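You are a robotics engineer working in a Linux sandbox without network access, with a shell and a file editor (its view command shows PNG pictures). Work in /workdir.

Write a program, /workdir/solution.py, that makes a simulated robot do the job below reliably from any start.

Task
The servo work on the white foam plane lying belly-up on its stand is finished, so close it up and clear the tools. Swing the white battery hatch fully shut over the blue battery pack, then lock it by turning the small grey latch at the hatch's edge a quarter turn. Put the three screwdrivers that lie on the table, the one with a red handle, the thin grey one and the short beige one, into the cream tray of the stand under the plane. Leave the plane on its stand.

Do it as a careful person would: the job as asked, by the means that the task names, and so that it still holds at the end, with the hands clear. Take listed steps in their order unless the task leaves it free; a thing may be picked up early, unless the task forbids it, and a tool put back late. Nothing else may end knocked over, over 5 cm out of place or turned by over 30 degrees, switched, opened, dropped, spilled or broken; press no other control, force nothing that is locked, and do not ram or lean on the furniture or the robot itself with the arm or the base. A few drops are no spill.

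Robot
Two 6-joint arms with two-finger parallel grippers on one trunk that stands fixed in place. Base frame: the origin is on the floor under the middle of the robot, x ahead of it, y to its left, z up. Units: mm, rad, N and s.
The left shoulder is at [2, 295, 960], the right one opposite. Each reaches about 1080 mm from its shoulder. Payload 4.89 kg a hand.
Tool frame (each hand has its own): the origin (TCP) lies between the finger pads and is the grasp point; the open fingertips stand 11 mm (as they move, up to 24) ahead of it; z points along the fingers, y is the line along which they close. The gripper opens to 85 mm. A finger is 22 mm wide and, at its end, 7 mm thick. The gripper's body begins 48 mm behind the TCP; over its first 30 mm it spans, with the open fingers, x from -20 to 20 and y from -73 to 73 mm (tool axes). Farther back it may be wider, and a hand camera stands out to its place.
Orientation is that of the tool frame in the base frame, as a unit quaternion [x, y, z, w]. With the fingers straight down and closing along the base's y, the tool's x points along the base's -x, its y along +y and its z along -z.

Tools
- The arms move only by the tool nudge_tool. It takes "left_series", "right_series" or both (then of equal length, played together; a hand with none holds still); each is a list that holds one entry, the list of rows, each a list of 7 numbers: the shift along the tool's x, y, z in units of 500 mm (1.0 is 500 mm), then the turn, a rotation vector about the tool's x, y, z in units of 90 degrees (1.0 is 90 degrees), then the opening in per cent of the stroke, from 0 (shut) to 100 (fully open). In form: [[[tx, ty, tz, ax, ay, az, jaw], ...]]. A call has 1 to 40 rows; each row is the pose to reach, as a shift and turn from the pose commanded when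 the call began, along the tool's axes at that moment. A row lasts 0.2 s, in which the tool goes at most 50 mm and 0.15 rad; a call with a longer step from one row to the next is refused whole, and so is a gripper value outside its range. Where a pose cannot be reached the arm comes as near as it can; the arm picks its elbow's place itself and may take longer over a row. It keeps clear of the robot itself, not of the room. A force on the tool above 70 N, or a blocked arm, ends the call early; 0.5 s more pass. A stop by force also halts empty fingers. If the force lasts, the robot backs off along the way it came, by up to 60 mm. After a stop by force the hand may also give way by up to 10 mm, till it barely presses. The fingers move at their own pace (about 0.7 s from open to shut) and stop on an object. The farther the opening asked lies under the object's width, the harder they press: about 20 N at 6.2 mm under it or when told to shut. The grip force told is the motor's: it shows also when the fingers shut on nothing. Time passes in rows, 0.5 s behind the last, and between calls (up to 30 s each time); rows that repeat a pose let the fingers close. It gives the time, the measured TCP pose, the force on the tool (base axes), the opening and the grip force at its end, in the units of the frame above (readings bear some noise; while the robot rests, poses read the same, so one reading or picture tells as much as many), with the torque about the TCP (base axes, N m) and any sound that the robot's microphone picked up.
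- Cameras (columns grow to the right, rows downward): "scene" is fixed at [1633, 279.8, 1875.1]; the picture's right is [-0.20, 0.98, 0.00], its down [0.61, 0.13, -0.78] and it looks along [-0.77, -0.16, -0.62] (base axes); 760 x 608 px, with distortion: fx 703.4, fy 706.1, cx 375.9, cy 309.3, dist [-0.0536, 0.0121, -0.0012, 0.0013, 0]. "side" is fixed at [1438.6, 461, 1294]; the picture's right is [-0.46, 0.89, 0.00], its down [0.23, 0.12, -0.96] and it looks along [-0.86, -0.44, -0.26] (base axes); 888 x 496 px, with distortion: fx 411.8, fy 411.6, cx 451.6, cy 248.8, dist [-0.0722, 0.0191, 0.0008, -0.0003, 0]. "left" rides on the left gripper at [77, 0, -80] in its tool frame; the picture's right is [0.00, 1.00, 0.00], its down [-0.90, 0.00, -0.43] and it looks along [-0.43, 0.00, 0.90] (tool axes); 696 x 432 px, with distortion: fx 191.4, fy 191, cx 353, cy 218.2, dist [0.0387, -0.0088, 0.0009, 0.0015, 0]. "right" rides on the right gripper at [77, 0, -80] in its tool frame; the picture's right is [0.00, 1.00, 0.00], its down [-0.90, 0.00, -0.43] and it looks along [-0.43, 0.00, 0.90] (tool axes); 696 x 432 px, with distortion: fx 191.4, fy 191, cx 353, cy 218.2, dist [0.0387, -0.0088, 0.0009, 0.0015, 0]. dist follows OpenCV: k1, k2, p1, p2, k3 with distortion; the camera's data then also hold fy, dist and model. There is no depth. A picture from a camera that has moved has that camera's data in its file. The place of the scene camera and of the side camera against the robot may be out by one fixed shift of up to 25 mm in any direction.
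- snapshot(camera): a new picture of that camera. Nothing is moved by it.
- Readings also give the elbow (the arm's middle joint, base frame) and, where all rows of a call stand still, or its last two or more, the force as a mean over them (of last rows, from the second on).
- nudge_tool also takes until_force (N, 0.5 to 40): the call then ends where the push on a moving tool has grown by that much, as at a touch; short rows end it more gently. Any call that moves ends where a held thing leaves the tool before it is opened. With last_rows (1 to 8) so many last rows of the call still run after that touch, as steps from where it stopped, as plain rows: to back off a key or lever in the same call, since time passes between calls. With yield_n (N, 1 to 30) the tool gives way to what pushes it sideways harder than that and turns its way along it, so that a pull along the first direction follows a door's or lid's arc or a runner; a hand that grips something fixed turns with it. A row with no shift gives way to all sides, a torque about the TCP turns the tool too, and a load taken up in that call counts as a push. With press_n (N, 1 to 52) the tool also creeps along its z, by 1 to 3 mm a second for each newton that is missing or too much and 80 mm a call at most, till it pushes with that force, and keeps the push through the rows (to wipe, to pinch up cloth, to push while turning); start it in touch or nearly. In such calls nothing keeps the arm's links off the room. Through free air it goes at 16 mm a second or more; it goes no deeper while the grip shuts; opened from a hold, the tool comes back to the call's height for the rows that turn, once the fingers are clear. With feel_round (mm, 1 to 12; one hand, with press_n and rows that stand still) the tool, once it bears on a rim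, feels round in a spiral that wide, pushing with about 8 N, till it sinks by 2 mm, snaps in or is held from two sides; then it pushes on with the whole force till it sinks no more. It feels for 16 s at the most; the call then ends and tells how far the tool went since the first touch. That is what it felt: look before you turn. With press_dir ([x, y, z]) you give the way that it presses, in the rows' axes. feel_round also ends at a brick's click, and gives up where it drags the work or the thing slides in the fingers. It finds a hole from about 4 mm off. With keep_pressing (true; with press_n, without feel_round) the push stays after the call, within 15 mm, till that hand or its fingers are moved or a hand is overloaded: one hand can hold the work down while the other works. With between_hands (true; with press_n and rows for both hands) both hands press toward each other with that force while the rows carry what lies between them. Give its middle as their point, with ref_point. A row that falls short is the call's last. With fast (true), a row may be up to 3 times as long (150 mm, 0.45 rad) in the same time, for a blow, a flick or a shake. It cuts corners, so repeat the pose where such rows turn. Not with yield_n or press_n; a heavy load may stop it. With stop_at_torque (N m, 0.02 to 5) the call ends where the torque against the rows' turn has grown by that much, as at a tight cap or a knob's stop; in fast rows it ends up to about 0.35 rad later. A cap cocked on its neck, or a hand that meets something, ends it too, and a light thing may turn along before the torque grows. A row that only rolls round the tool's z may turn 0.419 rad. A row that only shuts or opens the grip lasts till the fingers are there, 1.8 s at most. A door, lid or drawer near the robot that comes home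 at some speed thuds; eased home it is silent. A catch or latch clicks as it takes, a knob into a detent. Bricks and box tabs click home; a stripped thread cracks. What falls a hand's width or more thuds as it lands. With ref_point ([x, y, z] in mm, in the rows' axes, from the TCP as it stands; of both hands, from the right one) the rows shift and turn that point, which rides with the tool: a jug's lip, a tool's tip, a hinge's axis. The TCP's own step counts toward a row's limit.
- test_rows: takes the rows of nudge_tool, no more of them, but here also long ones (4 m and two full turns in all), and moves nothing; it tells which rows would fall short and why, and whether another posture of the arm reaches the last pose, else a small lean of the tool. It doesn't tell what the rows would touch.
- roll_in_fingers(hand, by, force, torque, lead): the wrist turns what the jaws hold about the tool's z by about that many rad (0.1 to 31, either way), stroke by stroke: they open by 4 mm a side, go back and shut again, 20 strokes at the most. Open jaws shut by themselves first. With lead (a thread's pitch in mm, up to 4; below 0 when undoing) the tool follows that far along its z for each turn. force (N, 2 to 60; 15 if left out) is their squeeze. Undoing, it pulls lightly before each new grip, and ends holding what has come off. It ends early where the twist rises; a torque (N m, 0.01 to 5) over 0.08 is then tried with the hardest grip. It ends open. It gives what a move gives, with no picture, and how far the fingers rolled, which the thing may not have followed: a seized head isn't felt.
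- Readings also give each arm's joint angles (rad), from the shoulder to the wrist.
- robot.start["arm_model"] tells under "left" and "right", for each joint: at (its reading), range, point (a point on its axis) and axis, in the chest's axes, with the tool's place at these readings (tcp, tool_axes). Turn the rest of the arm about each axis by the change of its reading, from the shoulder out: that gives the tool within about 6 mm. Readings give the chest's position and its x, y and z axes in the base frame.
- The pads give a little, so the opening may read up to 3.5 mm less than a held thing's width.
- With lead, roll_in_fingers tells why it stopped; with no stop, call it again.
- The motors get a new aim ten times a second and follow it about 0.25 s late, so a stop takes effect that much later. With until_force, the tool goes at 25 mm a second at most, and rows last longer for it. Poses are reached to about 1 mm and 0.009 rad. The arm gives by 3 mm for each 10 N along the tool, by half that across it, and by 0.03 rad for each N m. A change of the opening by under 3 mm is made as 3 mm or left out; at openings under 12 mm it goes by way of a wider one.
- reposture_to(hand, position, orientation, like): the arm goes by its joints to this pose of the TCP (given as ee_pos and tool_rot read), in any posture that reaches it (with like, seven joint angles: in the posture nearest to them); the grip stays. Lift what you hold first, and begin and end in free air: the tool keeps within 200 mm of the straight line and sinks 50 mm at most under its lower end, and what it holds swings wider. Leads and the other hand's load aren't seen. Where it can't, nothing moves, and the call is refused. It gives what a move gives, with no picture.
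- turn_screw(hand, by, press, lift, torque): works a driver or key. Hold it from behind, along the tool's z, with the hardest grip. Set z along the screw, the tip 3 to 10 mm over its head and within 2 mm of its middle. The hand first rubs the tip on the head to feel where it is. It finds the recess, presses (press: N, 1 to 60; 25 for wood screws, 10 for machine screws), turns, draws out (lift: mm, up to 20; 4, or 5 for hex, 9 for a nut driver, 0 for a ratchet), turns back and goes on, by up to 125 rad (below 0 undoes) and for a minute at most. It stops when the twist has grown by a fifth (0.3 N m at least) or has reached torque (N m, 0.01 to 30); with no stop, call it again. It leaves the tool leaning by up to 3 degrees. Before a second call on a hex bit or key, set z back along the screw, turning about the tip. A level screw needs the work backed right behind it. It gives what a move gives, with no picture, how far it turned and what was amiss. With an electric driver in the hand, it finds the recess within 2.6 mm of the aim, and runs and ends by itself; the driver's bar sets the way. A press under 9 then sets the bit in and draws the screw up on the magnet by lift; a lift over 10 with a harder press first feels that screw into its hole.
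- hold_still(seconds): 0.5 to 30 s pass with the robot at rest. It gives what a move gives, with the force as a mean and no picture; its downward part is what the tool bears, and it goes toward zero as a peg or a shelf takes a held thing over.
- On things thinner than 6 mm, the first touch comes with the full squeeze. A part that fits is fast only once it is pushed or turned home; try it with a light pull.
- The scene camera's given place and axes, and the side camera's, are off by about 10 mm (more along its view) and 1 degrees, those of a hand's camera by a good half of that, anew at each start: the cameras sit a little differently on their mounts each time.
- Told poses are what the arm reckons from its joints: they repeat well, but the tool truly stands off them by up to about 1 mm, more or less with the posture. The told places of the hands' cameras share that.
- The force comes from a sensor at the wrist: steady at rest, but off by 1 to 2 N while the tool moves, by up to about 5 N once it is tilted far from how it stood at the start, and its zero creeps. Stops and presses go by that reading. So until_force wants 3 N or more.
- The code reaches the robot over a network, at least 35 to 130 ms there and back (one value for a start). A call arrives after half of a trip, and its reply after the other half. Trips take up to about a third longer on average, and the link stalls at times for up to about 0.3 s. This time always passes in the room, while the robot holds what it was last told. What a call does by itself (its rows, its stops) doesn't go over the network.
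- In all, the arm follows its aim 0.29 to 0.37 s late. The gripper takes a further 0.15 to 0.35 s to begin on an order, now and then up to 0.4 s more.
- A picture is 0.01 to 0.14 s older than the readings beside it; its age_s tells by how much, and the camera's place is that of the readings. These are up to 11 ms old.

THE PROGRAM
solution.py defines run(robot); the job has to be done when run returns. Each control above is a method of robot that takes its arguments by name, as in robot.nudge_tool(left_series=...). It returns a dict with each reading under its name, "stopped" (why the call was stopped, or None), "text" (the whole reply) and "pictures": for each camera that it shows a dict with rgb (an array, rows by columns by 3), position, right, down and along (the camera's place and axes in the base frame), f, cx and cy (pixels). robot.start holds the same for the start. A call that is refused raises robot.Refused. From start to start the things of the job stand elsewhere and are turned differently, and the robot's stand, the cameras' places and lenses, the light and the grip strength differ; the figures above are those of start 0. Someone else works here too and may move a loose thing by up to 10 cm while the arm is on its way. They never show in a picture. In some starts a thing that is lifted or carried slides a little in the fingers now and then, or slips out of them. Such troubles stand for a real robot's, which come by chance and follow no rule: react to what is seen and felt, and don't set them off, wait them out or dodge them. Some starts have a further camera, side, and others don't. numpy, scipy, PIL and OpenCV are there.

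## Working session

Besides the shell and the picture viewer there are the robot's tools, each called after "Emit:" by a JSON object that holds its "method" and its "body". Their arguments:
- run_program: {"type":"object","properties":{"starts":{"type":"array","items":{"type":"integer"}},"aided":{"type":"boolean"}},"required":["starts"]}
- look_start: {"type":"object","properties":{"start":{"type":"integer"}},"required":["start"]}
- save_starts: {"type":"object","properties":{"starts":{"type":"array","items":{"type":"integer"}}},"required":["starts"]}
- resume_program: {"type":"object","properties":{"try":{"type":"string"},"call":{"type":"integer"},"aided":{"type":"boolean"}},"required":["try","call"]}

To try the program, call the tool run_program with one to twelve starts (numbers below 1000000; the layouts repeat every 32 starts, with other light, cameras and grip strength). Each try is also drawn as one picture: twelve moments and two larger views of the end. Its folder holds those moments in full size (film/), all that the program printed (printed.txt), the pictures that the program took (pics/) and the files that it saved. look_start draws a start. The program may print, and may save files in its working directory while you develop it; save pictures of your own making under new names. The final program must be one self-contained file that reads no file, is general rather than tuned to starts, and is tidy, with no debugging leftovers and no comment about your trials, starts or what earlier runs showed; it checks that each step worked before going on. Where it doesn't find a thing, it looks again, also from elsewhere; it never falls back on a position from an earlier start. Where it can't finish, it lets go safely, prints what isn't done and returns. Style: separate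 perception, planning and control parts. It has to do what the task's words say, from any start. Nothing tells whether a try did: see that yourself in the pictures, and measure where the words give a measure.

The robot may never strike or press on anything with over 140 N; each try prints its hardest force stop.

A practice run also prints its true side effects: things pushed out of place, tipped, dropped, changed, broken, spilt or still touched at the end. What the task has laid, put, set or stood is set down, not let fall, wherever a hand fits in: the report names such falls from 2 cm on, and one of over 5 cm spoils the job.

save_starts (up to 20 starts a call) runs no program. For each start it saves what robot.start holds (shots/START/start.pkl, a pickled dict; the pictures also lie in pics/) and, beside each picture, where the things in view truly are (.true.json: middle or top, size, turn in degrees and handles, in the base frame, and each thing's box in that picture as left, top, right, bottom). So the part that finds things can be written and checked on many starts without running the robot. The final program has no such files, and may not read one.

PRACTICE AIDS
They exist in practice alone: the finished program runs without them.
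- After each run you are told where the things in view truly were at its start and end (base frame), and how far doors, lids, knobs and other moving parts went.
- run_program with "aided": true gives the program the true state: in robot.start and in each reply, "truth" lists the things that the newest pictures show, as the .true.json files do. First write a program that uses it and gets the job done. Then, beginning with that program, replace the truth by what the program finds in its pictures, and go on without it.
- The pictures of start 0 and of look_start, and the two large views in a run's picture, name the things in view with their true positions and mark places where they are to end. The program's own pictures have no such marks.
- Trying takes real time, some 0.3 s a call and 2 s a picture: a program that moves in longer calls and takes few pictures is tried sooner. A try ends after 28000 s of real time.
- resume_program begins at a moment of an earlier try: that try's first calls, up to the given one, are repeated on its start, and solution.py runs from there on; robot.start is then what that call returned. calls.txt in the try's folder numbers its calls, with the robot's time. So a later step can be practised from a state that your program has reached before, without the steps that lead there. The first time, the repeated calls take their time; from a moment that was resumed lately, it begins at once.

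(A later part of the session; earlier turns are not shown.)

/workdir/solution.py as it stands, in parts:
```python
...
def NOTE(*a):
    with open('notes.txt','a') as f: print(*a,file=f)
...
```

```bash
cd /workdir && python3 dev/build.py && python3 -m py_compile solution.py && grep -c "ONCE\|NOTE\|truth" solution.py; awk 'length>120' solution.py | wc -l; wc -l solution.py; python3 -m pyflakes solution.py 2>&1 | head; grep -n "open(\|TOLD_MOUNT\|\.told\b" solution.py; cp solution.py /tmp/solution_v30.py; rm -rf src_v30; cp -r src src_v30; cat src/d_plane.py src/e_table.py
```

```text
0
0
1446 solution.py
python3.13: No module named pyflakes


# ======================================================================== perception: plane, hatch and latch
# The plane's frame has its origin in the latch's pivot, level with the shut hatch; x points to the nose, z up.

VENTS = ((-105.5, -18.7, 10.4), (-150.0, -24.4, 7.8), (-188.0, -28.6, 6.0))     # holes in the belly: x, z, radius
HINGE = np.array([0.0, -45.3, -1.2])                                            # a point on the hatch's hinge line


def plane_outline():
    """The wire of the landing gear, the holes in the belly, the wheels' hubs and the sides of the fuselage."""
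    outline = Outline()
    for side in (1, -1):
        outline.line((-21, side * 4, -5.1), (-21, side * 13, -5.1), (1.2, 0, 0), 6)
        outline.line((-21.4, side * 35, 1.7), (-27.2, side * 95, 56), (1.5, 0, 0), 8)
    for x, z, radius in VENTS:
        outline.ring((x, 0, z), (radius, 0, 0.1 * radius), (0, radius, 0), 12)
    for side in (1, -1):
        outline.ring((-28.3, side * 117.3, 69.8), (13.6, 0, 0), (0, 0, 13.6), 12, -1)
        outline.edge((-260, side * 23.6, -45), (-190, side * 33.6, -45), (0, -side, 0), 6)
        outline.edge((-170, side * 30.6, -28), (-100, side * 38.9, -28), (0, -side, 0), 6)
        outline.edge((-80, side * 36, -12), (-35, side * 40, -12), (0, -side, 0), 4)
    return outline


def dark_spots(view, count):
    """Pixel places of the most striking round dark spots."""
    smooth = cv2.GaussianBlur(view.channels["light"], (0, 0), 4.5)
    xx, yy, xy = (cv2.Sobel(smooth, cv2.CV_32F, *order) for order in ((2, 0), (0, 2), (1, 1)))
    strength = np.where(xx > 0, xx * yy - xy * xy, 0) * view.clear
    rows, columns = np.nonzero(strength == cv2.dilate(strength, np.ones((13, 13))))
    best = np.argsort(-strength[rows, columns])[:count]
    return np.column_stack([columns[best], rows[best]])


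def fit_plane(views, guess, spread=1.0):
    """The plane's frame near the guess, and how well it fits."""
    outline = plane_outline()
    guess, _ = climb(lambda frames: outline.score(views, frames, 3, 1.5), guess, spread * np.array([6, 6, 8, 3, 3, 3]))
    return climb(lambda frames: outline.score(views, frames, 1.2, 0.7, 0.4), guess, (1.5, 1.5, 2, 1, 1, 1))


def find_plane(views):
    """The plane's frame and how well it fits. Each dark spot is tried as the first hole, at any height and turn."""
    outline, seen = plane_outline(), views[0]
    rays = seen.rays(dark_spots(seen, 20)) @ seen.pose[:3, :3].T
    rays = rays[rays[:, 2] < -0.5]
    holes = seen.pose[:3, 3] + np.concatenate([rays * drop / -rays[:, 2:] for drop in np.geomspace(150, 520, 30)])
    turns = displaced([(0, 0, 0, 0, 0, yaw) for yaw in range(0, 360, 5)]) @ pose((-VENTS[0][0], 0, -VENTS[0][1]))
    frames = (pose(holes)[:, None] @ turns).reshape(-1, 4, 4)
    frames = outline.best([seen], frames, 5, 2.5, 2000)
    return max((fit_plane(views, frame) for frame in outline.best(views, frames, 5, 2.5, 3)), key=lambda fit: fit[1])


def hatch_frame(plane, angle):
    """The plane's frame, swung about the hinge with the hatch."""
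    return plane @ pose(HINGE, turned("x", angle)) @ pose(-HINGE)


def hatch_angle(views, plane):
    """How far the hatch stands open, in degrees, by its free edge, its two ends and its slots."""
    outline = Outline()
    for first, last in ((14, 58), (100, 142)):
        outline.edge((first, 43.6, 0), (last, 43.6, 0), (0, -1, 0), 10)
    outline.edge((9.3, -15, -1), (9.3, 41, -1), (1, 0, 0), 10).edge((146, -15, -1), (146, 41, -1), (-1, 0, 0), 10)
    for x in (111.3, 119.3, 127.3):
        outline.line((x, -14, 0), (x, 14, 0), (1.8, 0, 0), 3)
    angles = np.arange(-5, 170, 0.5)
    frames = np.array([hatch_frame(plane, angle) for angle in angles])
    scores = [np.nan_to_num(np.tanh(np.abs(outline.contrasts(view, frames, 1.2, 0.7)) / 0.12)) for view in views]
    return angles[np.mean(scores, axis=(0, 2)).argmax()]


def latch_angle(views, plane):
    """How far the grey latch's tongue is turned away from the hatch, in degrees: 0 is locked, 90 is open."""
    tongue = Outline().line((8, 0, 1.5), (16, 0, 1.5), (0, 5.2, 0), 9)
    tongue.edge((17.2, -4, 1.5), (17.2, 4, 1.5), (1, 0, 0), 9)
    angles = np.arange(-30, 120, 0.5)
    turns = displaced([(0, 0, 0, 0, 0, angle) for angle in angles])
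    off_the_gap = np.abs(apply(turns, tongue.points)[..., 0] - 6.7) > 4
    contrasts = np.nan_to_num([np.tanh(tongue.contrasts(view, plane @ turns, 1.0, 0.7) / 0.25) for view in views])
    return angles[((contrasts.mean(axis=0) * off_the_gap).sum(axis=1) / (off_the_gap.sum(axis=1) + 2)).argmax()]


# ======================================================================== perception: the tray and the screwdrivers
# The tray's frame has its origin in the middle of its rim; x points to the plane's nose, z up.
# A screwdriver's frame has its origin on its axis, where the handle is gripped; x points to the tip, z up.

TRAY_HALF = np.array([106.0, 150.0])
TRAY_FLOOR, RODS, TABLE = -25.0, -31.0, -54.0                   # heights in the tray's frame
NEAR_ROD, FAR_ROD = 100.0, -123.0                               # y of the two rods that the tray rests on
WHOLE_TABLE = ((-350, 300), (-50, 700))                         # extents in the tray's x and y
BY_THE_TRAY = ((-200, 100), (60, 360))
UNDER_THE_TRAY = ((-240, 80), (108, 290))

# Its handle's colour is told by its least lightness, by how much warmer it is than the cloth, and by how much warmer
# and pinker than the tray.
Screwdriver = namedtuple("Screwdriver", "name butt neck tip radius light warmth tint")
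BEIGE = Screwdriver("short beige screwdriver", -21, 31, 70, 6.5, 0.48, 0.2, (0.05, 0.05))
GREY = Screwdriver("thin grey screwdriver", -34, 37, 122, 8.3, 0.48, 0.14, (-0.04, 0.05))
RED = Screwdriver("red screwdriver", -41, 46, 119, 10.0, 0.15, 0.9, (0.8, 0.9))


def find_tray(views, guess, leeway):
    """The cream tray's frame, sought within the leeway (x, y, z) round the guess, and how well it fits."""
    x, y = TRAY_HALF
    cream = Outline("warmth").edge((-x, 10 - y, 0), (-x, y - 10, 0), (1, 0, 0), 24)
    cream.edge((10 - x, -y, 0), (x - 10, -y, 0), (0, 1, 0), 10).edge((10 - x, y, 0), (x - 10, y, 0), (0, -1, 0), 16)
    cream.edge((10 - x, y - 2, -34), (x - 10, y - 2, -34), (0, -1, 0), 10)
    rim = Outline().edge((-x, 0, 0), (-x, y - 10, 0), (1, 0, 0), 12).edge((x, 0, 0), (x, y - 30, 0), (-1, 0, 0), 12)
    rim.line((10 - x, y - 1, 0), (x - 10, y - 1, 0), (0, 1.3, 0), 12, -1)

    def score(frames):
        return cream.score(views, frames, 2, 1.0, 0.1) + rim.score(views, frames, 1, 0.7)

    spans = [range(-far, far + 1, step) for far, step in zip(leeway, (6, 6, 10))]
    steps = list(itertools.product(*spans, [0], [0], range(-8, 9, 4)))
    tray = cream.best(views, guess @ displaced(steps), 6, 1.5, 1)[0]
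    spread = np.array([2, 2, min(leeway[2], 3), 0, 0, 1])
    tray, _ = climb(lambda frames: cream.score(views, frames, 4, 1.5, 0.1), tray, 2 * spread)
    return climb(score, tray, spread)


def screwdriver_parts(tool):
    """Outlines of the handle's sides and ends, which are warmer in colour than the cloth, and of the shaft.

    The last two are the shaft's root and the whole shaft, which may stick out over the table's edge; either will do.
    """
    butt, neck, radius = tool.butt, tool.neck, tool.radius
    sides = [Outline("warmth").edge((butt + 5, side * radius, 0), (neck - 12, side * radius, 0), (0, -side, 0), 8)
             for side in (1, -1)]
    ends = [Outline("warmth").edge((butt, -radius / 3, 0), (butt, radius / 3, 0), (1, 0, 0), 3),
            Outline("warmth").edge((neck - 2, -radius / 2, 0), (neck - 2, radius / 2, 0), (-1, 0, 0), 2)]
    shafts = [Outline("streaks").line((neck + 5, 0, 0), (end, 0, 0), (0, 2.2, 0), 12, -1)
              for end in (neck + 30, tool.tip - 8)]
    return sides + ends + shafts


def part_scores(tool, parts, views, frames, reach):
    """For each part and frame, how clearly the part shows in those views that have it in sight."""
    scores = []
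    for part in parts:
        full = 0.7 * tool.warmth if part.channel == "warmth" else 0.05
        shown = np.tanh(np.array([part.contrasts(view, frames, reach, 0.8) for view in views]) / full)
        scores.append(np.nansum(shown, axis=(0, 2)) / np.maximum(np.isfinite(shown).sum(axis=(0, 2)), len(part.points)))
    return np.array(scores)


def table_map(views, channel, level, extent):
    """A grid of places on a level frame, within the extent, and the channel's mean at each; NaN where none is seen."""
    xs, ys = (np.arange(*span, 3.0) for span in extent)
    rows = level @ pose([(0, y, 0) for y in ys])
    maps = np.ma.masked_invalid([view.sample(channel, 1.0, rows, [(x, 0, 0) for x in xs]) for view in views])
    return np.dstack(np.meshgrid(xs, ys, [0])), np.float32(maps.mean(axis=0).filled(np.nan))


def warm_spots(views, level, extent):
    """Places on a level frame, within the extent and off the tray, that are warmer in colour than their surround."""
    spots, warmth = table_map(views, "warmth", level, extent)
    disc = cv2.getStructuringElement(cv2.MORPH_ELLIPSE, (11, 11))
    above = np.isfinite(warmth) * cv2.morphologyEx(np.nan_to_num(warmth, nan=9), cv2.MORPH_TOPHAT, disc)
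    return spots[(cv2.erode(above, np.ones((3, 3))) > 0.04) & (np.abs(spots[..., :2]) > TRAY_HALF).any(axis=2)]


def has_colour(tool, views, frames, end):
    """For each frame, whether it has the colour of this screwdriver's handle, with even cloth round it up to end."""
    def seen(channel, xs, ys):
        points = list(itertools.product(xs, ys, [0]))
        return np.ma.masked_invalid(np.hstack([view.sample(channel, 1.0, frames, points) for view in views]))

    along = np.linspace(tool.butt + 6, tool.neck - 18, 5)
    stripes = [np.ma.median(seen("warmth", along, [y * tool.radius]), axis=1) for y in (-0.5, 0, 0.5)]
    handle = np.ma.stack(stripes).max(axis=0)                       # a highlight may run along one of the stripes
    around = seen("warmth", np.linspace(tool.butt, end, 8), (tool.radius + 8, -tool.radius - 8))
    cloth = np.ma.median(around, axis=1)
    even = (np.abs(around - cloth[:, None]) < 0.07).mean(axis=1) > 0.6
    light = np.ma.median(seen("light", along, [0]), axis=1) > tool.light
    share = (handle - cloth) / tool.warmth
    return (even & light & (share > 0.4) & (share < 1.8)).filled(False)


def resting_frames(tool, views, tray, extent, slope):
    """Frames that a screwdriver may have with its tip raised by slope (degrees) and its lower end on the table."""
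    rise = -np.sin(np.radians(slope)) * (tool.butt if slope >= 0 else tool.tip)
    level = tray @ pose((0, 0, TABLE + tool.radius - 0.5 + rise))
    turns = np.array([pose(rotation=turned("zy", yaw, -slope)) for yaw in range(0, 360, 10)])
    return (level @ pose(warm_spots(views, level, extent))[:, None] @ turns).reshape(-1, 4, 4)


def find_screwdriver(tool, views, tray, extent, leaning=False):
    """The screwdriver's frame if it lies on the table, within the extent in the tray's x and y, else None.

    One that is leaning, on the tray or on something else, takes views from several places.
    """
    def score(frames):
        ends = apply(np.linalg.inv(tray) @ frames, [(tool.butt + tool.radius, 0, 0), (tool.tip, 0, 0)])
        off_table = np.abs((ends[..., 2] - (tool.radius, 0)).min(axis=1) - TABLE)
        return part_scores(tool, parts, views, frames, 2.5).mean(axis=0) - 0.01 * off_table

    if not views:
        return None
    if leaning:
        slopes, end, spread = (-15, 15, 30, 45, 60), tool.neck, (3, 2, 4, 0, 5, 4)
    else:
        slopes, end, spread = (0,), tool.tip, (3, 2, 0, 0, 0, 4)
    frames = np.vstack([resting_frames(tool, views, tray, extent, slope) for slope in slopes])
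    if len(frames):
        frames = frames[in_batches(lambda batch: has_colour(tool, views, batch, end), frames)]
    if not len(frames):
        return None
    parts = screwdriver_parts(tool)
    rough = in_batches(lambda batch: part_scores(tool, parts[:4], views, batch, 4).mean(axis=0), frames)
    best, found = 0.33, None
    for _ in range(8):
        frame = frames[rough.argmax()]
        near = np.linalg.norm(frames[:, :3, 3] - frame[:3, 3], axis=1) < 25
        rough[near & (frames[:, :3, 0] @ frame[:3, 0] > 0.9)] = -1
        frame, _ = climb(score, frame, spread, 9, 80)
        *handle, neck, root, shaft = part_scores(tool, parts, views, frame[None], 3)[:, 0]
        if leaning and (np.abs(apply(np.linalg.inv(tray) @ frame, (tool.neck, 0, 0))[:2]) < TRAY_HALF + 20).all():
            neck = 0.6 * min(root, shaft)                           # against the cream tray, only the shaft shows
        weakest = min(*handle, neck, 0.8 * max(root, shaft))
        if weakest > best and has_colour(tool, views, frame[None], end)[0]:
            best, found = weakest, frame
    return found


def past_tray(view, tray):
    """The view without the tray, whose walls lean out, and the nearer rod, which leaves the table below them."""
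    def in_the_way(rays):
        camera = np.linalg.inv(tray) @ view.pose
        rays = rays @ camera[:3, :3].T
        rim, floor, rod = (camera[:2, 3] + rays[:, :2] * (z - camera[2, 3]) / np.minimum(rays[:, 2:], -1e-3)
                           for z in (0, TRAY_FLOOR - 3, RODS))
        return ((np.abs(rim) < TRAY_HALF + 4).all(axis=1) | (np.abs(floor) < TRAY_HALF - 4).all(axis=1) |
                (np.abs(rod[:, 1] - NEAR_ROD) < 7))

    return view.masked(in_the_way)


def tucked(tool, frames, tray):
    """Whether a screwdriver that lies like this reaches under the tray or the nearer rod."""
    x, y, _ = apply(np.linalg.inv(tray) @ frames, np.linspace((tool.butt, 0, 0), (tool.tip, 0, 0), 12)).T
    edge = np.where(x > -TRAY_HALF[0] - 2, TRAY_HALF[1] + 2, NEAR_ROD + 6)
    return ((x < TRAY_HALF[0] + 2) & (y < edge)).any(axis=0)


def find_tucked(tool, views, tray, extent):
    """The frame of a screwdriver whose handle is more or less hidden under the tray, or None.

    Its shaft has to show as a streak that ends at the tip, and its handle wherever that would be in sight.
    """
    def signs(frames, reach):
        """For the shaft, the tip and the handle: how clearly each shows in sum, and at how many points it may."""
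        shown = [np.tanh(np.hstack([part.contrasts(view, frames, far * reach, 0.8) for view in views]) / full)
                 for part, far, full in ((shaft, 1, 0.05), (tip, 1.5, 0.05), (handle, 1, 0.7 * tool.warmth))]
        return np.array([(np.nansum(part, axis=1), np.isfinite(part).sum(axis=1)) for part in shown]).transpose(1, 0, 2)

    def score(frames, reach=2.5):
        sums, counts = signs(frames, reach)
        return (sums - 0.3 * counts).sum(axis=0)

    if not views:
        return None
    views = [past_tray(view, tray) for view in views]
    shaft = Outline("streaks").line((tool.neck + 5, 0, 0), (tool.tip - 3, 0, 0), (0, 2.2, 0), 12, -1)
    tip = Outline("streaks").edge((tool.tip, -0.5, 0), (tool.tip, 0.5, 0), (-1, 0, 0), 6)
    handle = Outline("warmth")
    for side in (1, -1):
        handle.edge((tool.butt + 5, side * tool.radius, 0), (tool.neck - 8, side * tool.radius, 0), (0, -side, 0), 8)
    level = tray @ pose((0, 0, TABLE + tool.radius - 0.5))
    spots, streaks = table_map(views, "streaks", level, extent)
    turns = displaced([(0, 0, 0, 0, 0, yaw) for yaw in range(0, 360, 6)]) @ pose((3 - tool.tip, 0, 0))
    frames = (level @ pose(spots[streaks > 0.035])[:, None] @ turns).reshape(-1, 4, 4)
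    frames = frames[tucked(tool, frames @ pose((-15, 0, 0)), tray)]
    if not len(frames):
        return None
    starts = frames[np.argsort(-in_batches(lambda batch: score(batch, 3), frames))[:4]] @ pose((tool.tip - 15, 0, 0))
    back = pose((15 - tool.tip, 0, 0))
    fits = [climb(lambda batch: score(batch @ back), start, (3, 1.5, 0, 0, 0, 4), 9, 80) for start in starts]
    frame = max(fits, key=lambda fit: fit[1])[0] @ back
    sums, counts = signs(frame[None], 3)[..., 0]
    return frame if (sums > (0.35, 0.5, 0.3) * counts + (9, 2, -6)).all() else None


def leans(frame):
    """Whether a screwdriver with this frame has one end off the table."""
    return abs(frame[2, 0]) > 1e-3


def find_screwdrivers(tools, views, tray):
    """Those of the screwdrivers that lie on the table, stick out under the tray or lean by it, with their frames."""
    def keep(tool, frame):
        """Note a find, unless it has its handle or its tip where another has."""
        if frame is not None:
            marks = apply(frame, [(0, 0, 0), (tool.tip, 0, 0)])
            taken = [apply(seen, [(0, 0, 0), (other.tip, 0, 0)]) for other, seen in found.items()]
            if all(np.linalg.norm((marks - others)[:, :2], axis=1).min() > 14 for others in taken):
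                found[tool] = frame

    def missing():
        return sorted(set(tools) - set(found), key=lambda tool: tool.butt)

    found = {}
    for tool in missing():                                          # longest first: a short one may fit on a long one
        keep(tool, find_screwdriver(tool, views, tray, WHOLE_TABLE))
    for tool in reversed(missing()):                                # shortest first: a long shaft may fit a short one
        keep(tool, find_tucked(tool, views, tray, UNDER_THE_TRAY))
    for tool in missing():
        keep(tool, find_screwdriver(tool, views, tray, BY_THE_TRAY, leaning=True))
    return found


def find_again(tool, lying, view, earlier, tray):
    """The screwdriver's frame by a new view from above or, where that alone won't do, by earlier views with it."""
    def around(point, far):
        return [(middle - far, middle + far) for middle in apply(np.linalg.inv(tray) @ lying, point)[:2]]

    if leans(lying):
        return find_screwdriver(tool, [view, *earlier], tray, around((0, 0, 0), 30), leaning=True)
    seen = find_screwdriver(tool, [view], tray, around((0, 0, 0), 160))
    return find_tucked(tool, [view], tray, around((tool.tip, 0, 0), 20)) if seen is None else seen


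def shows_in_tray(tool, view, tray):
    """Whether the screwdriver lies within the tray: a shaft and a handle darker than the floor, of the right tint."""
    def tints(frames, points):
        return np.stack([view.sample(channel, 1.5, frames, points) for channel in ("warmth", "pinkness")], axis=-1)

    def likeness(frames, points):
        misses = np.linalg.norm(tints(frames, points) - cream - tool.tint, axis=-1) / np.linalg.norm(tool.tint)
        return np.nan_to_num(np.exp(-misses ** 2 / 0.5)).mean(axis=1)

    def darkness(frames):
        floor = np.maximum(*(view.sample("light", 0.7, frames, rod + (0, y, 0)) for y in (-6, 6))).mean(axis=1)
        flanks = np.maximum(*(view.sample("light", 0.7, frames, handle + (0, y * tool.radius, 0)) for y in (-0.7, 0.7)))
        return np.nan_to_num(np.tanh((floor - flanks.mean(axis=1)) / 0.05))

    def score(frames):
        ends = apply(np.linalg.inv(tray) @ frames, [(tool.butt + 5, 0, 0), (tool.tip - 5, 0, 0)])
        within = (np.abs(ends[..., :2]) < TRAY_HALF).all(axis=(1, 2))
        signs = likeness(frames, handle), darkness(frames), shaft.score([view], frames, 2.5, 0.7, 0.08)
        return within * np.min(signs, axis=0)

    handle = np.linspace((tool.butt + 8, 0, 0), (tool.neck - 12, 0, 0), 8)
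    rod = np.linspace((tool.neck + 5, 0, 0), (tool.tip - 8, 0, 0), 2)
    shaft = Outline().line(*rod, (0, 2.2, 0), 12)
    places = tray @ pose(list(itertools.product(range(-98, 99, 2), range(-140, 141, 5), [TRAY_FLOOR + tool.radius])))
    cream = np.nanmedian(tints(places, handle[:1]), axis=(0, 1))
    places = places[np.argsort(-likeness(places, [(-3, 0, 0), (3, 0, 0), (0, -3, 0), (0, 3, 0)]))[:200]]
    frames = (places[:, None] @ displaced([(0, 0, 0, 0, 0, yaw) for yaw in range(0, 360, 3)])).reshape(-1, 4, 4)
    _, fit = climb(score, frames[in_batches(score, frames).argmax()], (3, 1, 0, 0, 0, 1), 6, 80)
    return fit > 0.66
```

```bash
cd /workdir && cat src/k_kin.py src/l_plan.py; cat dev/summ.py
```

```text
# ======================================================================== planning: the arm and the room it has

FLAT = 1e5                                                          # a ball of this radius stands for a flat face


class ArmModel:
    """An arm's kinematics and bulk, from the description that the robot gives at the start."""

    # The hand as capsules in the tool frame: two ends and a radius.
    HAND = [((0, 0, -262), (0, 0, -105), 44), ((0, -40, -62), (0, 40, -62), 26),
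            ((40, 0, -110), (78, 0, -86), 24), ((-45, 0, -120), (-45, 0, -100), 25)]

    def __init__(self, start, side):
        model = start["arm_model"][side]
        chest = pose(start["chest position"], np.array(start["chest axes"]).T)
        self.moving = [i for i, axis in enumerate(model["axis"]) if np.linalg.norm(axis) > 0.5]
        self.points = apply(chest, np.array(model["point"])[self.moving])
        self.axes = unit(np.array(model["axis"])[self.moving] @ chest[:3, :3].T)
        self.rest = np.array(model["at"])[self.moving]
        self.low, self.high = (np.array(model["range"])[self.moving] + [0.06, -0.06]).T
        self.low[2] = 0.3                                           # keep the elbow bent
        self.tool = chest @ pose(model["tcp"], np.array(model["tool_axes"]).T)
        self.spin = np.array([np.cross(np.eye(3), axis) for axis in self.axes])
        shoulder, elbow, wrist, knee = self.points[1:5]
        upper_end = elbow + self.axes[1] * ((shoulder - elbow) @ self.axes[1])
        hub = apply(self.tool, (0, 0, -242))
        # Each capsule: the link that carries it, two ends and a radius.
        capsules = [(1, shoulder, upper_end, 50), (2, upper_end, elbow, 58), (2, elbow, wrist, 42),
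                    (3, wrist + 22 * unit(wrist - knee), knee, 43), (4, knee + 20 * unit(knee - hub), hub, 43)]
        capsules += [(5, apply(self.tool, a), apply(self.tool, b), radius) for a, b, radius in self.HAND]
        self.carriers = [c[0] for c in capsules]
        self.ends = np.array([c[1:3] for c in capsules])
        self.radii = np.array([c[3] for c in capsules], float)

    def links(self, joints):
        """How each link has moved from where it was at the start."""
        angles = (joints - self.rest)[:, None, None]
        turns = np.eye(3) + np.sin(angles) * self.spin + (1 - np.cos(angles)) * self.spin @ self.spin
        steps = pose(self.points - np.einsum("nij,nj->ni", turns, self.points), turns)
        return np.array(list(itertools.accumulate(steps, np.matmul)))

    def solve(self, target, joints):
        """The joint angles next to the given ones that reach the target, or None."""
        for _ in range(25):
            links = self.links(joints)
            tool = links[-1] @ self.tool
            twist = Rotation.from_matrix(target[:3, :3] @ tool[:3, :3].T).as_rotvec()
            error = np.r_[(target[:3, 3] - tool[:3, 3]) / 300, twist]
            if np.abs(error).max() < 1e-3:
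                return joints if np.all((joints > self.low) & (joints < self.high)) else None
            axes = np.einsum("nij,nj->ni", links[:, :3, :3], self.axes)
            points = np.einsum("nij,nj->ni", links[:, :3, :3], self.points) + links[:, :3, 3]
            jacobian = np.hstack([np.cross(axes, tool[:3, 3] - points) / 300, axes]).T
            step = jacobian.T @ np.linalg.solve(jacobian @ jacobian.T + 1e-4 * np.eye(6), error)
            joints = joints + step * min(1.0, 0.4 / np.abs(step).max())
        return None

    def reach(self, target):
        """The joint angles, in the arm's first posture, for a target with the fingers about down; or None."""
        joints = self.solve(pose(target[:3, 3], fingers_down(180)), self.rest)
        if joints is None:
            joints = self.rest
        roll = wrapped(np.degrees(joints[5]) + np.sign(self.axes[5] @ self.tool[:3, 2]) * (180 - heading(target)))
        return self.solve(target, np.r_[joints[:5], np.radians(roll)])

    def gaps(self, joints, balls):
        """For each part of the arm, its distance from the nearest ball (rows of x, y, z and radius)."""
        ends = apply(self.links(joints)[self.carriers], self.ends)
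        return capsule_gaps(ends[:, 0], ends[:, 1], balls).min(axis=1) - self.radii


def capsule_gaps(starts, ends, balls):
    """Distances from each line segment to each ball's surface."""
    along = (ends - starts)[:, None]
    offsets = balls[None, :, :3] - starts[:, None]
    share = np.clip((offsets * along).sum(axis=2) / (along * along).sum(axis=2), 0, 1)
    return np.linalg.norm(offsets - share[..., None] * along, axis=2) - balls[:, 3]


def balls_along(corners, radius, spacing=12.0):
    """Balls in a row along a line with these corners."""
    corners = np.asarray(corners, float)
    rows = [np.linspace(a, b, int(np.linalg.norm(b - a) / spacing) + 2) for a, b in zip(corners, corners[1:])]
    centres = np.vstack(rows)
    return np.column_stack([centres, np.full(len(centres), radius)])


def placed(frame, balls):
    """The balls, given in the frame, in the base frame."""
    return np.column_stack([apply(frame, balls[:, :3]), balls[:, 3]])


def plane_bulk(plane):
    """Balls that fill the plane and its stand."""
    body = [balls_along([(-330, 0, -65), (-90, 0, -55)], 38, 25), balls_along([(-440, 0, -70), (-330, 0, -65)], 18),
            balls_along([(232, 0, 0), (228, 0, 65)], 28), balls_along([(290, 0, -70), (345, 0, -70)], 45, 25)]
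    for side in (1, -1):
        body += [balls_along([(-80, side * 26, z), (270, side * 26, z)], 26, 20) for z in (-28, -62, -96)]
        body += [balls_along([(-60, side * 24, -125), (110, side * 24, -130)], 26, 20),
                 balls_along([(-20, side * 25, -4), (-22, side * 115, 72)], 3),
                 balls_along([(-22 + 22 * np.cos(a), side * 126, 72 + 22 * np.sin(a)) for a in np.arange(8) * 0.9], 11),
                 balls_along([(-462, side * 35, -78), (-449, side * 196, -78), (-382, side * 198, -78),
                              (-370, side * 186, -78), (-333, side * 30, -78)], 5, 10),
                 balls_along([(-410, side * 30, -78), (-410, side * 190, -78)], 5, 20)]
    stand = []
    for x in (-182, 218):
        cradle = [(156, -305), (136, -147), (180, -97), (177, -72), (146, -62), (-18, -127), (-99, -20), (-124, -42),
                  (-87, -152), (-104, -305)]
        stand += [balls_along([(x, y, z) for y, z in cradle], 13), balls_along([(x, -105, -325), (x, 162, -325)], 21)]
    upright = levelled(plane) @ pose(rotation=turned("z", -2))
    return np.vstack([placed(plane, np.vstack(body)), placed(upright, np.vstack(stand))])


def tray_bulk(tray):
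    """Balls that stand for the tray's rim, the foot of its walls, the two rods that it rests on, and the table."""
    corners = [(1, 1), (1, -1), (-1, -1), (-1, 1), (1, 1)]
    walls = [balls_along([(*(TRAY_HALF - 2) * corner, z) for corner in corners], 2, 8) for z in (-2, -32)]
    rods = [balls_along([(-260, y, RODS), (125, y, RODS)], 3, 5) for y in (NEAR_ROD, FAR_ROD)]
    return placed(tray, np.vstack([*walls, *rods, (0, 250, TABLE - 5 - FLAT, FLAT)]))


def screwdriver_bulk(tool, lying):
    """Balls that fill a screwdriver."""
    handle = balls_along([(tool.butt + tool.radius, 0, 0), (tool.neck - tool.radius, 0, 0)], tool.radius + 0.5, 4)
    return placed(lying, np.vstack([handle, balls_along([(tool.neck, 0, 0), (tool.tip, 0, 0)], 2, 4)]))


def finger_room(tcp, opening, balls):
    """Distance of the nearest ball from the fingers, which thicken toward the knuckles, and the gap between them."""
    balls = balls[balls[:, 3] < FLAT]                               # the fingers are meant to reach the table
    x, y, z = apply(np.linalg.inv(tcp), balls[:, :3]).T
    height = fingertip(opening) - z
    top = height + balls[:, 3]
    beyond = np.array([np.abs(x) - np.interp(top, (36, 42), (11, 19)),
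                       np.abs(y) - opening / 2 - np.interp(top, (5, 7, 36, 48), (6.6, 12.5, 12.5, 33)),
                       np.abs(height - 50) - 50])
    return (np.linalg.norm(np.maximum(beyond, 0), axis=0) + np.minimum(beyond.max(axis=0), 0) - balls[:, 3]).min()


# ======================================================================== planning: ways, grasps and places

WIDE_BERTH, LEAST_BERTH = 18.0, 2.0                 # more room than the first is no gain; less than the second won't do
LANES = {BEIGE: -49.0, GREY: -24.5, RED: -74.5}     # x of each one's place in the tray, in the order of filling
YARD = np.array([-60.0, 280.0])                     # in the tray's frame: where the hand has room to turn
HOVER = 85.0                                        # the hand takes its last look from this far over a grasp
LEAD_IN = pose((0, 0, -45))                         # and comes to it along the fingers from here
CARRY = 16.0                                        # a carried screwdriver passes this far over the tray's rim
SHAFT = 3.5                                         # thickness of a screwdriver's shaft

# Where along the screwdriver it is held, how thick it is there, and the fingers' opening on the way down.
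Hold = namedtuple("Hold", "along width opening")
# The screwdriver's frame on the table, its hold, the TCP in its frame, and its frame in the tray or, if it is only to
# be drawn out from a tight spot, on the open table.
Transfer = namedtuple("Transfer", "lying hold grasp place drawn")


def steps_between(start, end, stride, turn):
    """Poses from start (left out) to end, at most stride (mm) and turn (rad) apart."""
    shift = end[:3, 3] - start[:3, 3]
    twist = Rotation.from_matrix(start[:3, :3].T @ end[:3, :3]).as_rotvec()
    count = int(max(np.linalg.norm(shift) / stride, np.linalg.norm(twist) / turn)) + 1
    shares = np.arange(1, count + 1)[:, None] / count
    return list(pose(start[:3, 3] + shares * shift, start[:3, :3] @ Rotation.from_rotvec(shares * twist).as_matrix()))


def at_height(frame, height):
    return pose((*frame[:2, 3], height), frame[:3, :3])


def room_along(arm, joints, waypoints, obstacles, needed=-np.inf):
    """The arm's least distance from the obstacles on a way; -inf if it is out of reach or leaves less than needed."""
    least = np.inf
    for start, end in zip(waypoints, waypoints[1:]):
        for step in steps_between(start, end, 30, 0.3):
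            joints = arm.solve(step, joints)
            least = -np.inf if joints is None else min(least, arm.gaps(joints, obstacles).min())
            if least <= needed:
                return -np.inf
    return least


def roomiest(arm, joints, start, ways, obstacles):
    """The first of the ways that leaves as wide a berth as its two ends allow, else the one with most room, or None."""
    ends = [arm.gaps(end, obstacles).min() - 1 for end in (joints, arm.reach(ways[0][-1])) if end is not None]
    berth, best, most = min(WIDE_BERTH, *ends), None, min(LEAST_BERTH, ends[0])
    for way in ways:
        room = room_along(arm, joints, [start] + way, obstacles, most)
        if room > most:
            best, most = way, room + 1
            if room >= berth:
                break
    return best


def both_ways_round(start, end):
    """Two ways from start to end: with the tool swung about the vertical by the short way, and by the long way."""
    turn, middle = wrapped(heading(end) - heading(start)), (start[:3, 3] + end[:3, 3]) / 2
    swings = turn, turn - np.copysign(360, turn)
    return [[pose(middle, turned("z", swing / 2) @ start[:3, :3]), end] for swing in swings]


def ways_by_yard(start, goal, yard):
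    """Ways that make their turn in the yard, all but a little that keeps the wrist off the end of its range."""
    ways = []
    for early, late in itertools.product((0, 25, -25), repeat=2):
        arrive, leave = pose(yard, turned("z", early) @ start[:3, :3]), pose(yard, turned("z", late) @ goal[:3, :3])
        ways += [[arrive, *way, goal] for way in both_ways_round(arrive, leave)]
    return ways


def plan_way(arm, joints, start, goal, obstacles, yard=None):
    """Waypoints through free air: straight on, else level and then down, else by way of the yard."""
    heights = sorted([start[2, 3], goal[2, 3]], reverse=True)
    high_start, high_goal = at_height(start, heights[0]), at_height(goal, heights[0])
    ways = both_ways_round(start, goal) + [[high_start, *way, goal] for way in both_ways_round(high_start, high_goal)]
    for height in heights if yard is not None else ():
        ways += ways_by_yard(start, goal, (*yard, height))
    return roomiest(arm, joints, start, ways, obstacles)


def plan_carry(arm, joints, start, goal, obstacles, yard):
    """Waypoints for a held screwdriver: straight up to the goal's height, then level by way of the yard."""
    lifted = at_height(start, goal[2, 3])
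    ways = [[lifted, *way] for way in ways_by_yard(lifted, goal, (*yard, goal[2, 3]))]
    return roomiest(arm, joints, start, ways, obstacles)


def holds_of(tool, drawn):
    """Ways to hold a screwdriver, each with the room (mm) that it has to gain to be worth taking."""
    width = 2 * tool.radius
    holds = {Hold(along, width, width + spare): cost + abs(along) / 3
             for along in (0, 9, -9) for spare, cost in ((16, 0), (9, 4))}
    holds[Hold(max(tool.tip - 35, tool.neck + 17), SHAFT, 16)] = 14
    if drawn:
        holds[Hold(tool.tip - 13, SHAFT, 14)] = 18
    return holds


def lean_cost(hold, pitch, roll):
    """The room (mm) that a lean of the hand has to gain. A roll lifts one finger, which may then pass over a shaft."""
    return 0.35 * abs(pitch) + (3 if hold.width == SHAFT else 1.5) * abs(roll)


def grasp_of(tool, hold, side, pitch, roll):
    """The TCP in a screwdriver's frame: fingers astride it, with their lowest corner just off the table."""
    rotation = fingers_down(side, pitch, roll)
    corner = 9 * abs(rotation[2, 0]) + (hold.width / 2 + 6) * abs(rotation[2, 1])
    depth = (tool.radius - 2 - corner) / -rotation[2, 2] - fingertip(hold.width)
    return pose((hold.along, 0, 0)) @ pose(rotation[:, 2] * depth, rotation)


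def place_of(tool, hold, tray, roll):
    """The screwdriver's frame in its lane, with the part that is held at the end that the plane leaves free."""
    yaw, overhang = (-90, hold.along - tool.butt) if hold.along < tool.neck else (90, tool.tip - hold.along)
    y = min(TRAY_HALF[1] - 14 - overhang, 104)
    return tray @ pose((LANES[tool], y, TRAY_FLOOR + tool.radius), turned("yz", -roll, yaw)) @ pose((-hold.along, 0, 0))


def over_place(transfer, place):
    """The TCP over a place, at the height at which the screwdriver passes over the tray's rim."""
    return at_height(place @ transfer.grasp, (transfer.place @ transfer.grasp)[2, 3] + CARRY - TRAY_FLOOR)


def way_out(tool, lying, tray):
    """How far a screwdriver has to be drawn along the tray's y to lie in the open."""
    return TRAY_HALF[1] + 40 - apply(np.linalg.inv(tray) @ lying, [(tool.butt, 0, 0), (tool.tip, 0, 0)])[:, 1].min()


def plan_transfer(arm, tool, lying, tray, obstacles, neighbours, shunned, drawn):
    """How to lay the screwdriver in the tray, or to draw it out, with most room for the arm and the fingers; or None.

    Holds that have failed before are shunned: taken only if the others are much worse.
    """
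    def room_at(target, rise, *way_down):
        joints, way = arm.reach(target), [target, target, pose((0, 0, rise)) @ target, *way_down]
        return -np.inf if joints is None else min(room_along(arm, joints, way, obstacles), WIDE_BERTH)

    def places(hold):
        if drawn:
            return [(0, pose(tray[:3, 1] * way_out(tool, lying, tray)) @ lying, HOVER)]
        return [(0.2 * abs(tilt), place_of(tool, hold, tray, tilt), CARRY - TRAY_FLOOR) for tilt in (0, 4, -4, 8)]

    def passable(transfer):
        taken = lying @ transfer.grasp
        if not plan_way(arm, arm.reach(hub), hub, pose((0, 0, HOVER)) @ taken, obstacles, hub[:2, 3]):
            return False
        if drawn:
            return room_along(arm, arm.reach(taken), [taken, transfer.place @ transfer.grasp], obstacles) > LEAST_BERTH
        return plan_carry(arm, arm.reach(taken), taken, over_place(transfer, transfer.place), obstacles, hub[:2, 3])

    hub = pose(apply(tray, (*YARD, HOVER)), fingers_down(180))
    if arm.reach(hub) is None:
        return None
    options = [(cost + 8 * shunned.count(hold) + lean_cost(hold, pitch, roll), hold, side, pitch, roll)
               for hold, cost in holds_of(tool, drawn).items()
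               for side, pitch, roll in itertools.product((0, 180), range(-20, 31, 5), (0, -6, 6, -12, 12))]
    best, most, near_fingers = None, -np.inf, np.vstack([obstacles, *neighbours])
    for cost, hold, side, pitch, roll in sorted(options):
        if WIDE_BERTH - cost <= most:
            break
        grasp = grasp_of(tool, hold, side, pitch, roll)
        taken = lying @ grasp
        picking = 4 * min(finger_room(pose((0, 0, rise)) @ taken, hold.opening, near_fingers) for rise in (0, 22, 44))
        if picking > max(LEAST_BERTH, most + cost):
            picking = min(picking, room_at(taken, HOVER, taken @ LEAD_IN, taken))
        for extra, place, rise in places(hold):
            if picking > max(LEAST_BERTH, most + cost + extra):
                transfer, room = Transfer(lying, hold, grasp, place, drawn), min(picking, room_at(place @ grasp, rise))
                if room > max(LEAST_BERTH, most + cost + extra) and passable(transfer):
                    best, most = transfer, room - cost - extra
    return best


def plan_next(arm, tool, lying, tray, obstacles, neighbours, shunned):
    """The transfer to the tray or, where the screwdriver cannot be lifted, the one that draws it out; or None."""
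    transfer = None
    if leans(lying) or not tucked(tool, lying, tray):
        transfer = plan_transfer(arm, tool, lying, tray, obstacles, neighbours, shunned, drawn=False)
    if transfer is None and not leans(lying) and way_out(tool, lying, tray) > 10:
        transfer = plan_transfer(arm, tool, lying, tray, obstacles, neighbours, shunned, drawn=True)
    return transfer
import pickle,json,glob,numpy as np,cv2
for s in range(32):
    try: d=pickle.load(open(f'shots/{s}/start.pkl','rb'))
    except: continue
    T={}
    for f in glob.glob(f'shots/{s}/pics/*.true.json'):
        for t in json.load(open(f))['things']: T[t['name']]=t
    print(s,list(d['pictures']),d['left_ee_pos'],d['right_ee_pos'],d['chest position'],d['pictures']['scene']['position'])
    for n in ['foam trainer plane','parts tray','flat screwdriver','fine screwdriver','pocket screwdriver']:
        if n in T: print('   ',n,T[n]['centre'],T[n]['yaw'],T[n]['size'],T[n]['foot_top_z'])
    for n in ['battery hatch','hatch latch']:
        if n in T: print('   ',n,T[n]['pivot'],T[n]['axis'],T[n]['now'],T[n]['handles'])
```

Emit:
{"method": "run_program", "body": {"starts": [5024,5123,5222,5321,5420,5519,5618,5717,5816,5915,6014,5057]}}

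```text
start 5024: the program ran to its end; ended at 297 s after 127 calls; force stops 0; side effects: none; picture: runs/034_start5024/film.png
truly, at the start (base frame, mm): battery hatch middle [721.0, -140.0, 1166.0], turned to 80.0 degrees (shut 0.0, open 165.0); hatch latch middle [650.0, -86.0, 1131.0], turned to 90.0 degrees (shut 0.0, open 90.0); flat screwdriver middle [758.0, 361.0, 770.0], turned 117.0 degrees; parts tray middle [741.0, -72.0, 797.0], turned 168.0 degrees; fine screwdriver middle [716.0, 232.0, 768.0], turned 135.0 degrees; pocket screwdriver middle [640.0, 166.0, 766.0], turned 135.0 degrees; elevator link adjuster middle [246.0, -55.0, 1092.0], turned to 360.0 degrees (shut 0.0, open 1080.0); left main wheel middle [603.0, -210.0, 1194.0], turned to -0.2 degrees (shut 0.0, open 360.0); right main wheel middle [646.0, 38.0, 1200.0], turned to -0.2 degrees (shut 0.0, open 360.0); elevator middle [209.0, -11.0, 1068.0], turned to 3.0 degrees (shut 0.0, open 30.0); rudder link adjuster middle [255.0, 10.0, 1033.0], turned to -360.0 degrees (shut 0.0, open 1080.0); foam trainer plane middle [589.0, -76.0, 1037.0], turned 170.0 degrees; battery strap middle [692.0, -115.0, 1086.0], its own corners [[696.0, -130.0, 1064.0], [680.0, -127.0, 1065.0], [688.0, -88.0, 1090.0], [704.0, -91.0, 1089.0]], 79% lying open; battery pack middle [694.0, -108.0, 1074.0], turned 170.0 degrees; rudder middle [181.0, -3.0, 976.0], turned to -3.0 degrees (shut 0.0, open 35.0)
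truly, at the end (base frame, mm): battery hatch middle [726.0, -100.0, 1121.0], turned to -0.0 degrees (shut 0.0, open 165.0); hatch latch middle [652.0, -90.0, 1131.0], turned to 0.5 degrees (shut 0.0, open 90.0); flat screwdriver middle [678.0, -1.0, 798.0], turned -101.0 degrees; parts tray middle [739.0, -71.0, 797.0], turned 169.0 degrees; fine screwdriver middle [728.0, -7.0, 797.0], turned -101.0 degrees; pocket screwdriver middle [716.0, 17.0, 795.0], turned -102.0 degrees; left main wheel middle [602.0, -210.0, 1193.0], turned to -0.1 degrees (shut 0.0, open 360.0); right main wheel middle [646.0, 38.0, 1200.0], turned to -0.0 degrees (shut 0.0, open 360.0); elevator trim slider middle [942.0, 111.0, 815.0], slid to 0.0 (shut -9.0, open 9.0); foam trainer plane middle [589.0, -76.0, 1037.0], turned 170.0 degrees; elevator stick middle [960.0, 80.0, 831.0], turned to -0.0 degrees (shut 0.0, open 25.0); servo tester knob middle [890.0, 390.0, 785.0], turned to -120.0 degrees (shut -120.0, open 120.0); servo horn middle [849.0, 424.0, 788.0], turned to -45.0 degrees (shut 0.0, open 60.0); transmitter power switch middle [984.0, 124.0, 814.0], slid to 11.0 (shut 0.0, open 11.0); servo tester middle [884.0, 396.0, 773.0], turned 135.0 degrees; aileron gimbal middle [960.0, 80.0, 802.0], turned to 0.0 degrees (shut 0.0, open 25.0)
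truly, parts that move: battery hatch turns from 0 (shut) to 165 (open) degrees: 80 at the start, -0 to 80 on the way, -0 at the end; hatch latch turns from 0 (shut) to 90 (open) degrees: 90 at the start, 0.5 to 90 on the way, 0.5 at the end; elevator link adjuster turns from 0 (shut) to 1080 (open) degrees: 360 at the start, 360 to 360 on the way, 360 at the end; left main wheel turns from 0 (shut) to 360 (open) degrees: -0.2 at the start, -0.2 to -0.1 on the way, -0.1 at the end; right main wheel turns from 0 (shut) to 360 (open) degrees: -0.2 at the start, -0.2 to -0 on the way, -0 at the end; elevator turns from 0 (shut) to 30 (open) degrees: 3 at the start, 3 to 3.4 on the way, 3.4 at the end; rudder link adjuster turns from 0 (shut) to 1080 (open) degrees: -360 at the start, -360 to -360 on the way, -360 at the end; rudder turns from 0 (shut) to 35 (open) degrees: -3 at the start, -3 to -3 on the way, -3 at the end
The hatch is shut and locked, and the three screwdrivers lie in the tray.

start 5123: the program ran to its end; ended at 254 s after 109 calls; force stops 0; side effects: none; picture: runs/034_start5123/film.png
truly, at the start (base frame, mm): battery hatch middle [686.0, -105.0, 1166.0], turned to 80.0 degrees (shut 0.0, open 165.0); hatch latch middle [615.0, -51.0, 1131.0], turned to 90.0 degrees (shut 0.0, open 90.0); flat screwdriver middle [761.0, 363.0, 770.0], turned 95.0 degrees; parts tray middle [705.0, -36.0, 797.0], turned 168.0 degrees; fine screwdriver middle [681.0, 267.0, 768.0], turned 135.0 degrees; pocket screwdriver middle [605.0, 202.0, 766.0], turned 135.0 degrees; right main wheel middle [611.0, 73.0, 1200.0], turned to -0.2 degrees (shut 0.0, open 360.0); elevator link adjuster middle [211.0, -20.0, 1092.0], turned to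 360.0 degrees (shut 0.0, open 1080.0); elevator middle [173.0, 25.0, 1068.0], turned to 3.0 degrees (shut 0.0, open 30.0); rudder middle [146.0, 33.0, 976.0], turned to -3.0 degrees (shut 0.0, open 35.0)
truly, at the end (base frame, mm): battery hatch middle [691.0, -65.0, 1121.0], turned to -0.0 degrees (shut 0.0, open 165.0); hatch latch middle [617.0, -54.0, 1131.0], turned to 0.5 degrees (shut 0.0, open 90.0); flat screwdriver middle [642.0, 35.0, 798.0], turned -102.0 degrees; parts tray middle [704.0, -35.0, 797.0], turned 169.0 degrees; fine screwdriver middle [691.0, 28.0, 797.0], turned -101.0 degrees; pocket screwdriver middle [677.0, 59.0, 795.0], turned -101.0 degrees; left main wheel middle [567.0, -175.0, 1193.0], turned to -0.1 degrees (shut 0.0, open 360.0); right main wheel middle [611.0, 73.0, 1200.0], turned to -0.1 degrees (shut 0.0, open 360.0); elevator trim slider middle [907.0, 146.0, 815.0], slid to 0.0 (shut -9.0, open 9.0); foam trainer plane middle [554.0, -41.0, 1037.0], turned 170.0 degrees; elevator stick middle [925.0, 115.0, 831.0], turned to -0.0 degrees (shut 0.0, open 25.0); servo tester knob middle [855.0, 425.0, 785.0], turned to -120.0 degrees (shut -120.0, open 120.0); servo horn middle [813.0, 459.0, 788.0], turned to -45.0 degrees (shut 0.0, open 60.0); transmitter power switch middle [949.0, 159.0, 814.0], slid to 11.0 (shut 0.0, open 11.0); battery strap middle [656.0, -80.0, 1085.0], its own corners [[661.0, -94.0, 1064.0], [645.0, -92.0, 1065.0], [653.0, -53.0, 1090.0], [669.0, -56.0, 1089.0]], 79% lying open; servo tester middle [849.0, 431.0, 773.0], turned 135.0 degrees
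truly, parts that move: battery hatch turns from 0 (shut) to 165 (open) degrees: 80 at the start, -0 to 80 on the way, -0 at the end; hatch latch turns from 0 (shut) to 90 (open) degrees: 90 at the start, 0.5 to 90 on the way, 0.5 at the end; right main wheel turns from 0 (shut) to 360 (open) degrees: -0.2 at the start, -0.2 to -0.1 on the way, -0.1 at the end; elevator link adjuster turns from 0 (shut) to 1080 (open) degrees: 360 at the start, 360 to 360 on the way, 360 at the end; elevator turns from 0 (shut) to 30 (open) degrees: 3 at the start, 3 to 3.4 on the way, 3.4 at the end; rudder turns from 0 (shut) to 35 (open) degrees: -3 at the start, -3 to -3 on the way, -3 at the end; left main wheel turns from 0 (shut) to 360 (open) degrees: -0.2 at the start, -0.2 to -0.1 on the way, -0.1 at the end; nose wheel turns from 0 (shut) to 360 (open) degrees: -0.2 at the start, -0.2 to -0.1 on the way, -0.1 at the end
The hatch is shut and locked, and the three screwdrivers lie in the tray.

start 5222: the program ran to its end; ended at 255 s after 110 calls; force stops 0; side effects: none; picture: runs/034_start5222/film.png
truly, at the start (base frame, mm): battery hatch middle [721.0, -140.0, 1166.0], turned to 80.0 degrees (shut 0.0, open 165.0); hatch latch middle [650.0, -86.0, 1131.0], turned to 90.0 degrees (shut 0.0, open 90.0); flat screwdriver middle [836.0, 278.0, 770.0], turned 6.0 degrees; parts tray middle [741.0, -72.0, 797.0], turned 168.0 degrees; fine screwdriver middle [716.0, 232.0, 768.0], turned 135.0 degrees; pocket screwdriver middle [640.0, 166.0, 766.0], turned 135.0 degrees; left main wheel middle [603.0, -210.0, 1194.0], turned to -0.2 degrees (shut 0.0, open 360.0); elevator link adjuster middle [246.0, -55.0, 1092.0], turned to 360.0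 degrees (shut 0.0, open 1080.0); right main wheel middle [646.0, 38.0, 1200.0], turned to -0.2 degrees (shut 0.0, open 360.0); elevator middle [209.0, -11.0, 1068.0], turned to 3.0 degrees (shut 0.0, open 30.0); rudder link adjuster middle [255.0, 10.0, 1033.0], turned to -360.0 degrees (shut 0.0, open 1080.0); foam trainer plane middle [589.0, -76.0, 1037.0], turned 170.0 degrees
truly, at the end (base frame, mm): battery hatch middle [727.0, -100.0, 1121.0], turned to -0.0 degrees (shut 0.0, open 165.0); hatch latch middle [653.0, -90.0, 1131.0], turned to 0.5 degrees (shut 0.0, open 90.0); flat screwdriver middle [680.0, 0.0, 798.0], turned -102.0 degrees; parts tray middle [741.0, -71.0, 797.0], turned 168.0 degrees; fine screwdriver middle [729.0, -7.0, 797.0], turned -101.0 degrees; pocket screwdriver middle [707.0, 21.0, 795.0], turned -103.0 degrees; left main wheel middle [603.0, -211.0, 1193.0], turned to -0.1 degrees (shut 0.0, open 360.0); right main wheel middle [646.0, 38.0, 1200.0], turned to -0.1 degrees (shut 0.0, open 360.0); elevator trim slider middle [942.0, 111.0, 815.0], slid to 0.0 (shut -9.0, open 9.0); foam trainer plane middle [589.0, -76.0, 1037.0], turned 170.0 degrees; elevator stick middle [960.0, 80.0, 831.0], turned to -0.0 degrees (shut 0.0, open 25.0); servo tester knob middle [890.0, 390.0, 785.0], turned to -120.0 degrees (shut -120.0, open 120.0); servo horn middle [849.0, 424.0, 788.0], turned to -45.0 degrees (shut 0.0, open 60.0); transmitter power switch middle [984.0, 124.0, 814.0], slid to 11.0 (shut 0.0, open 11.0); servo tester middle [884.0, 396.0, 773.0], turned 135.0 degrees; aileron gimbal middle [960.0, 80.0, 802.0], turned to 0.0 degrees (shut 0.0, open 25.0)
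truly, parts that move: battery hatch turns from 0 (shut) to 165 (open) degrees: 80 at the start, -0 to 80 on the way, -0 at the end; hatch latch turns from 0 (shut) to 90 (open) degrees: 90 at the start, 0.5 to 90 on the way, 0.5 at the end; left main wheel turns from 0 (shut) to 360 (open) degrees: -0.2 at the start, -0.2 to -0.1 on the way, -0.1 at the end; elevator link adjuster turns from 0 (shut) to 1080 (open) degrees: 360 at the start, 360 to 360 on the way, 360 at the end; right main wheel turns from 0 (shut) to 360 (open) degrees: -0.2 at the start, -0.2 to -0.1 on the way, -0.1 at the end; elevator turns from 0 (shut) to 30 (open) degrees: 3 at the start, 3 to 3.4 on the way, 3.4 at the end; rudder link adjuster turns from 0 (shut) to 1080 (open) degrees: -360 at the start, -360 to -360 on the way, -360 at the end; nose wheel turns from 0 (shut) to 360 (open) degrees: -0.2 at the start, -0.2 to -0.1 on the way, -0.1 at the end
The hatch is shut and locked, and the three screwdrivers lie in the tray.

start 5321: the program ran to its end; ended at 304 s after 127 calls; force stops 0; side effects: none; picture: runs/034_start5321/film.png
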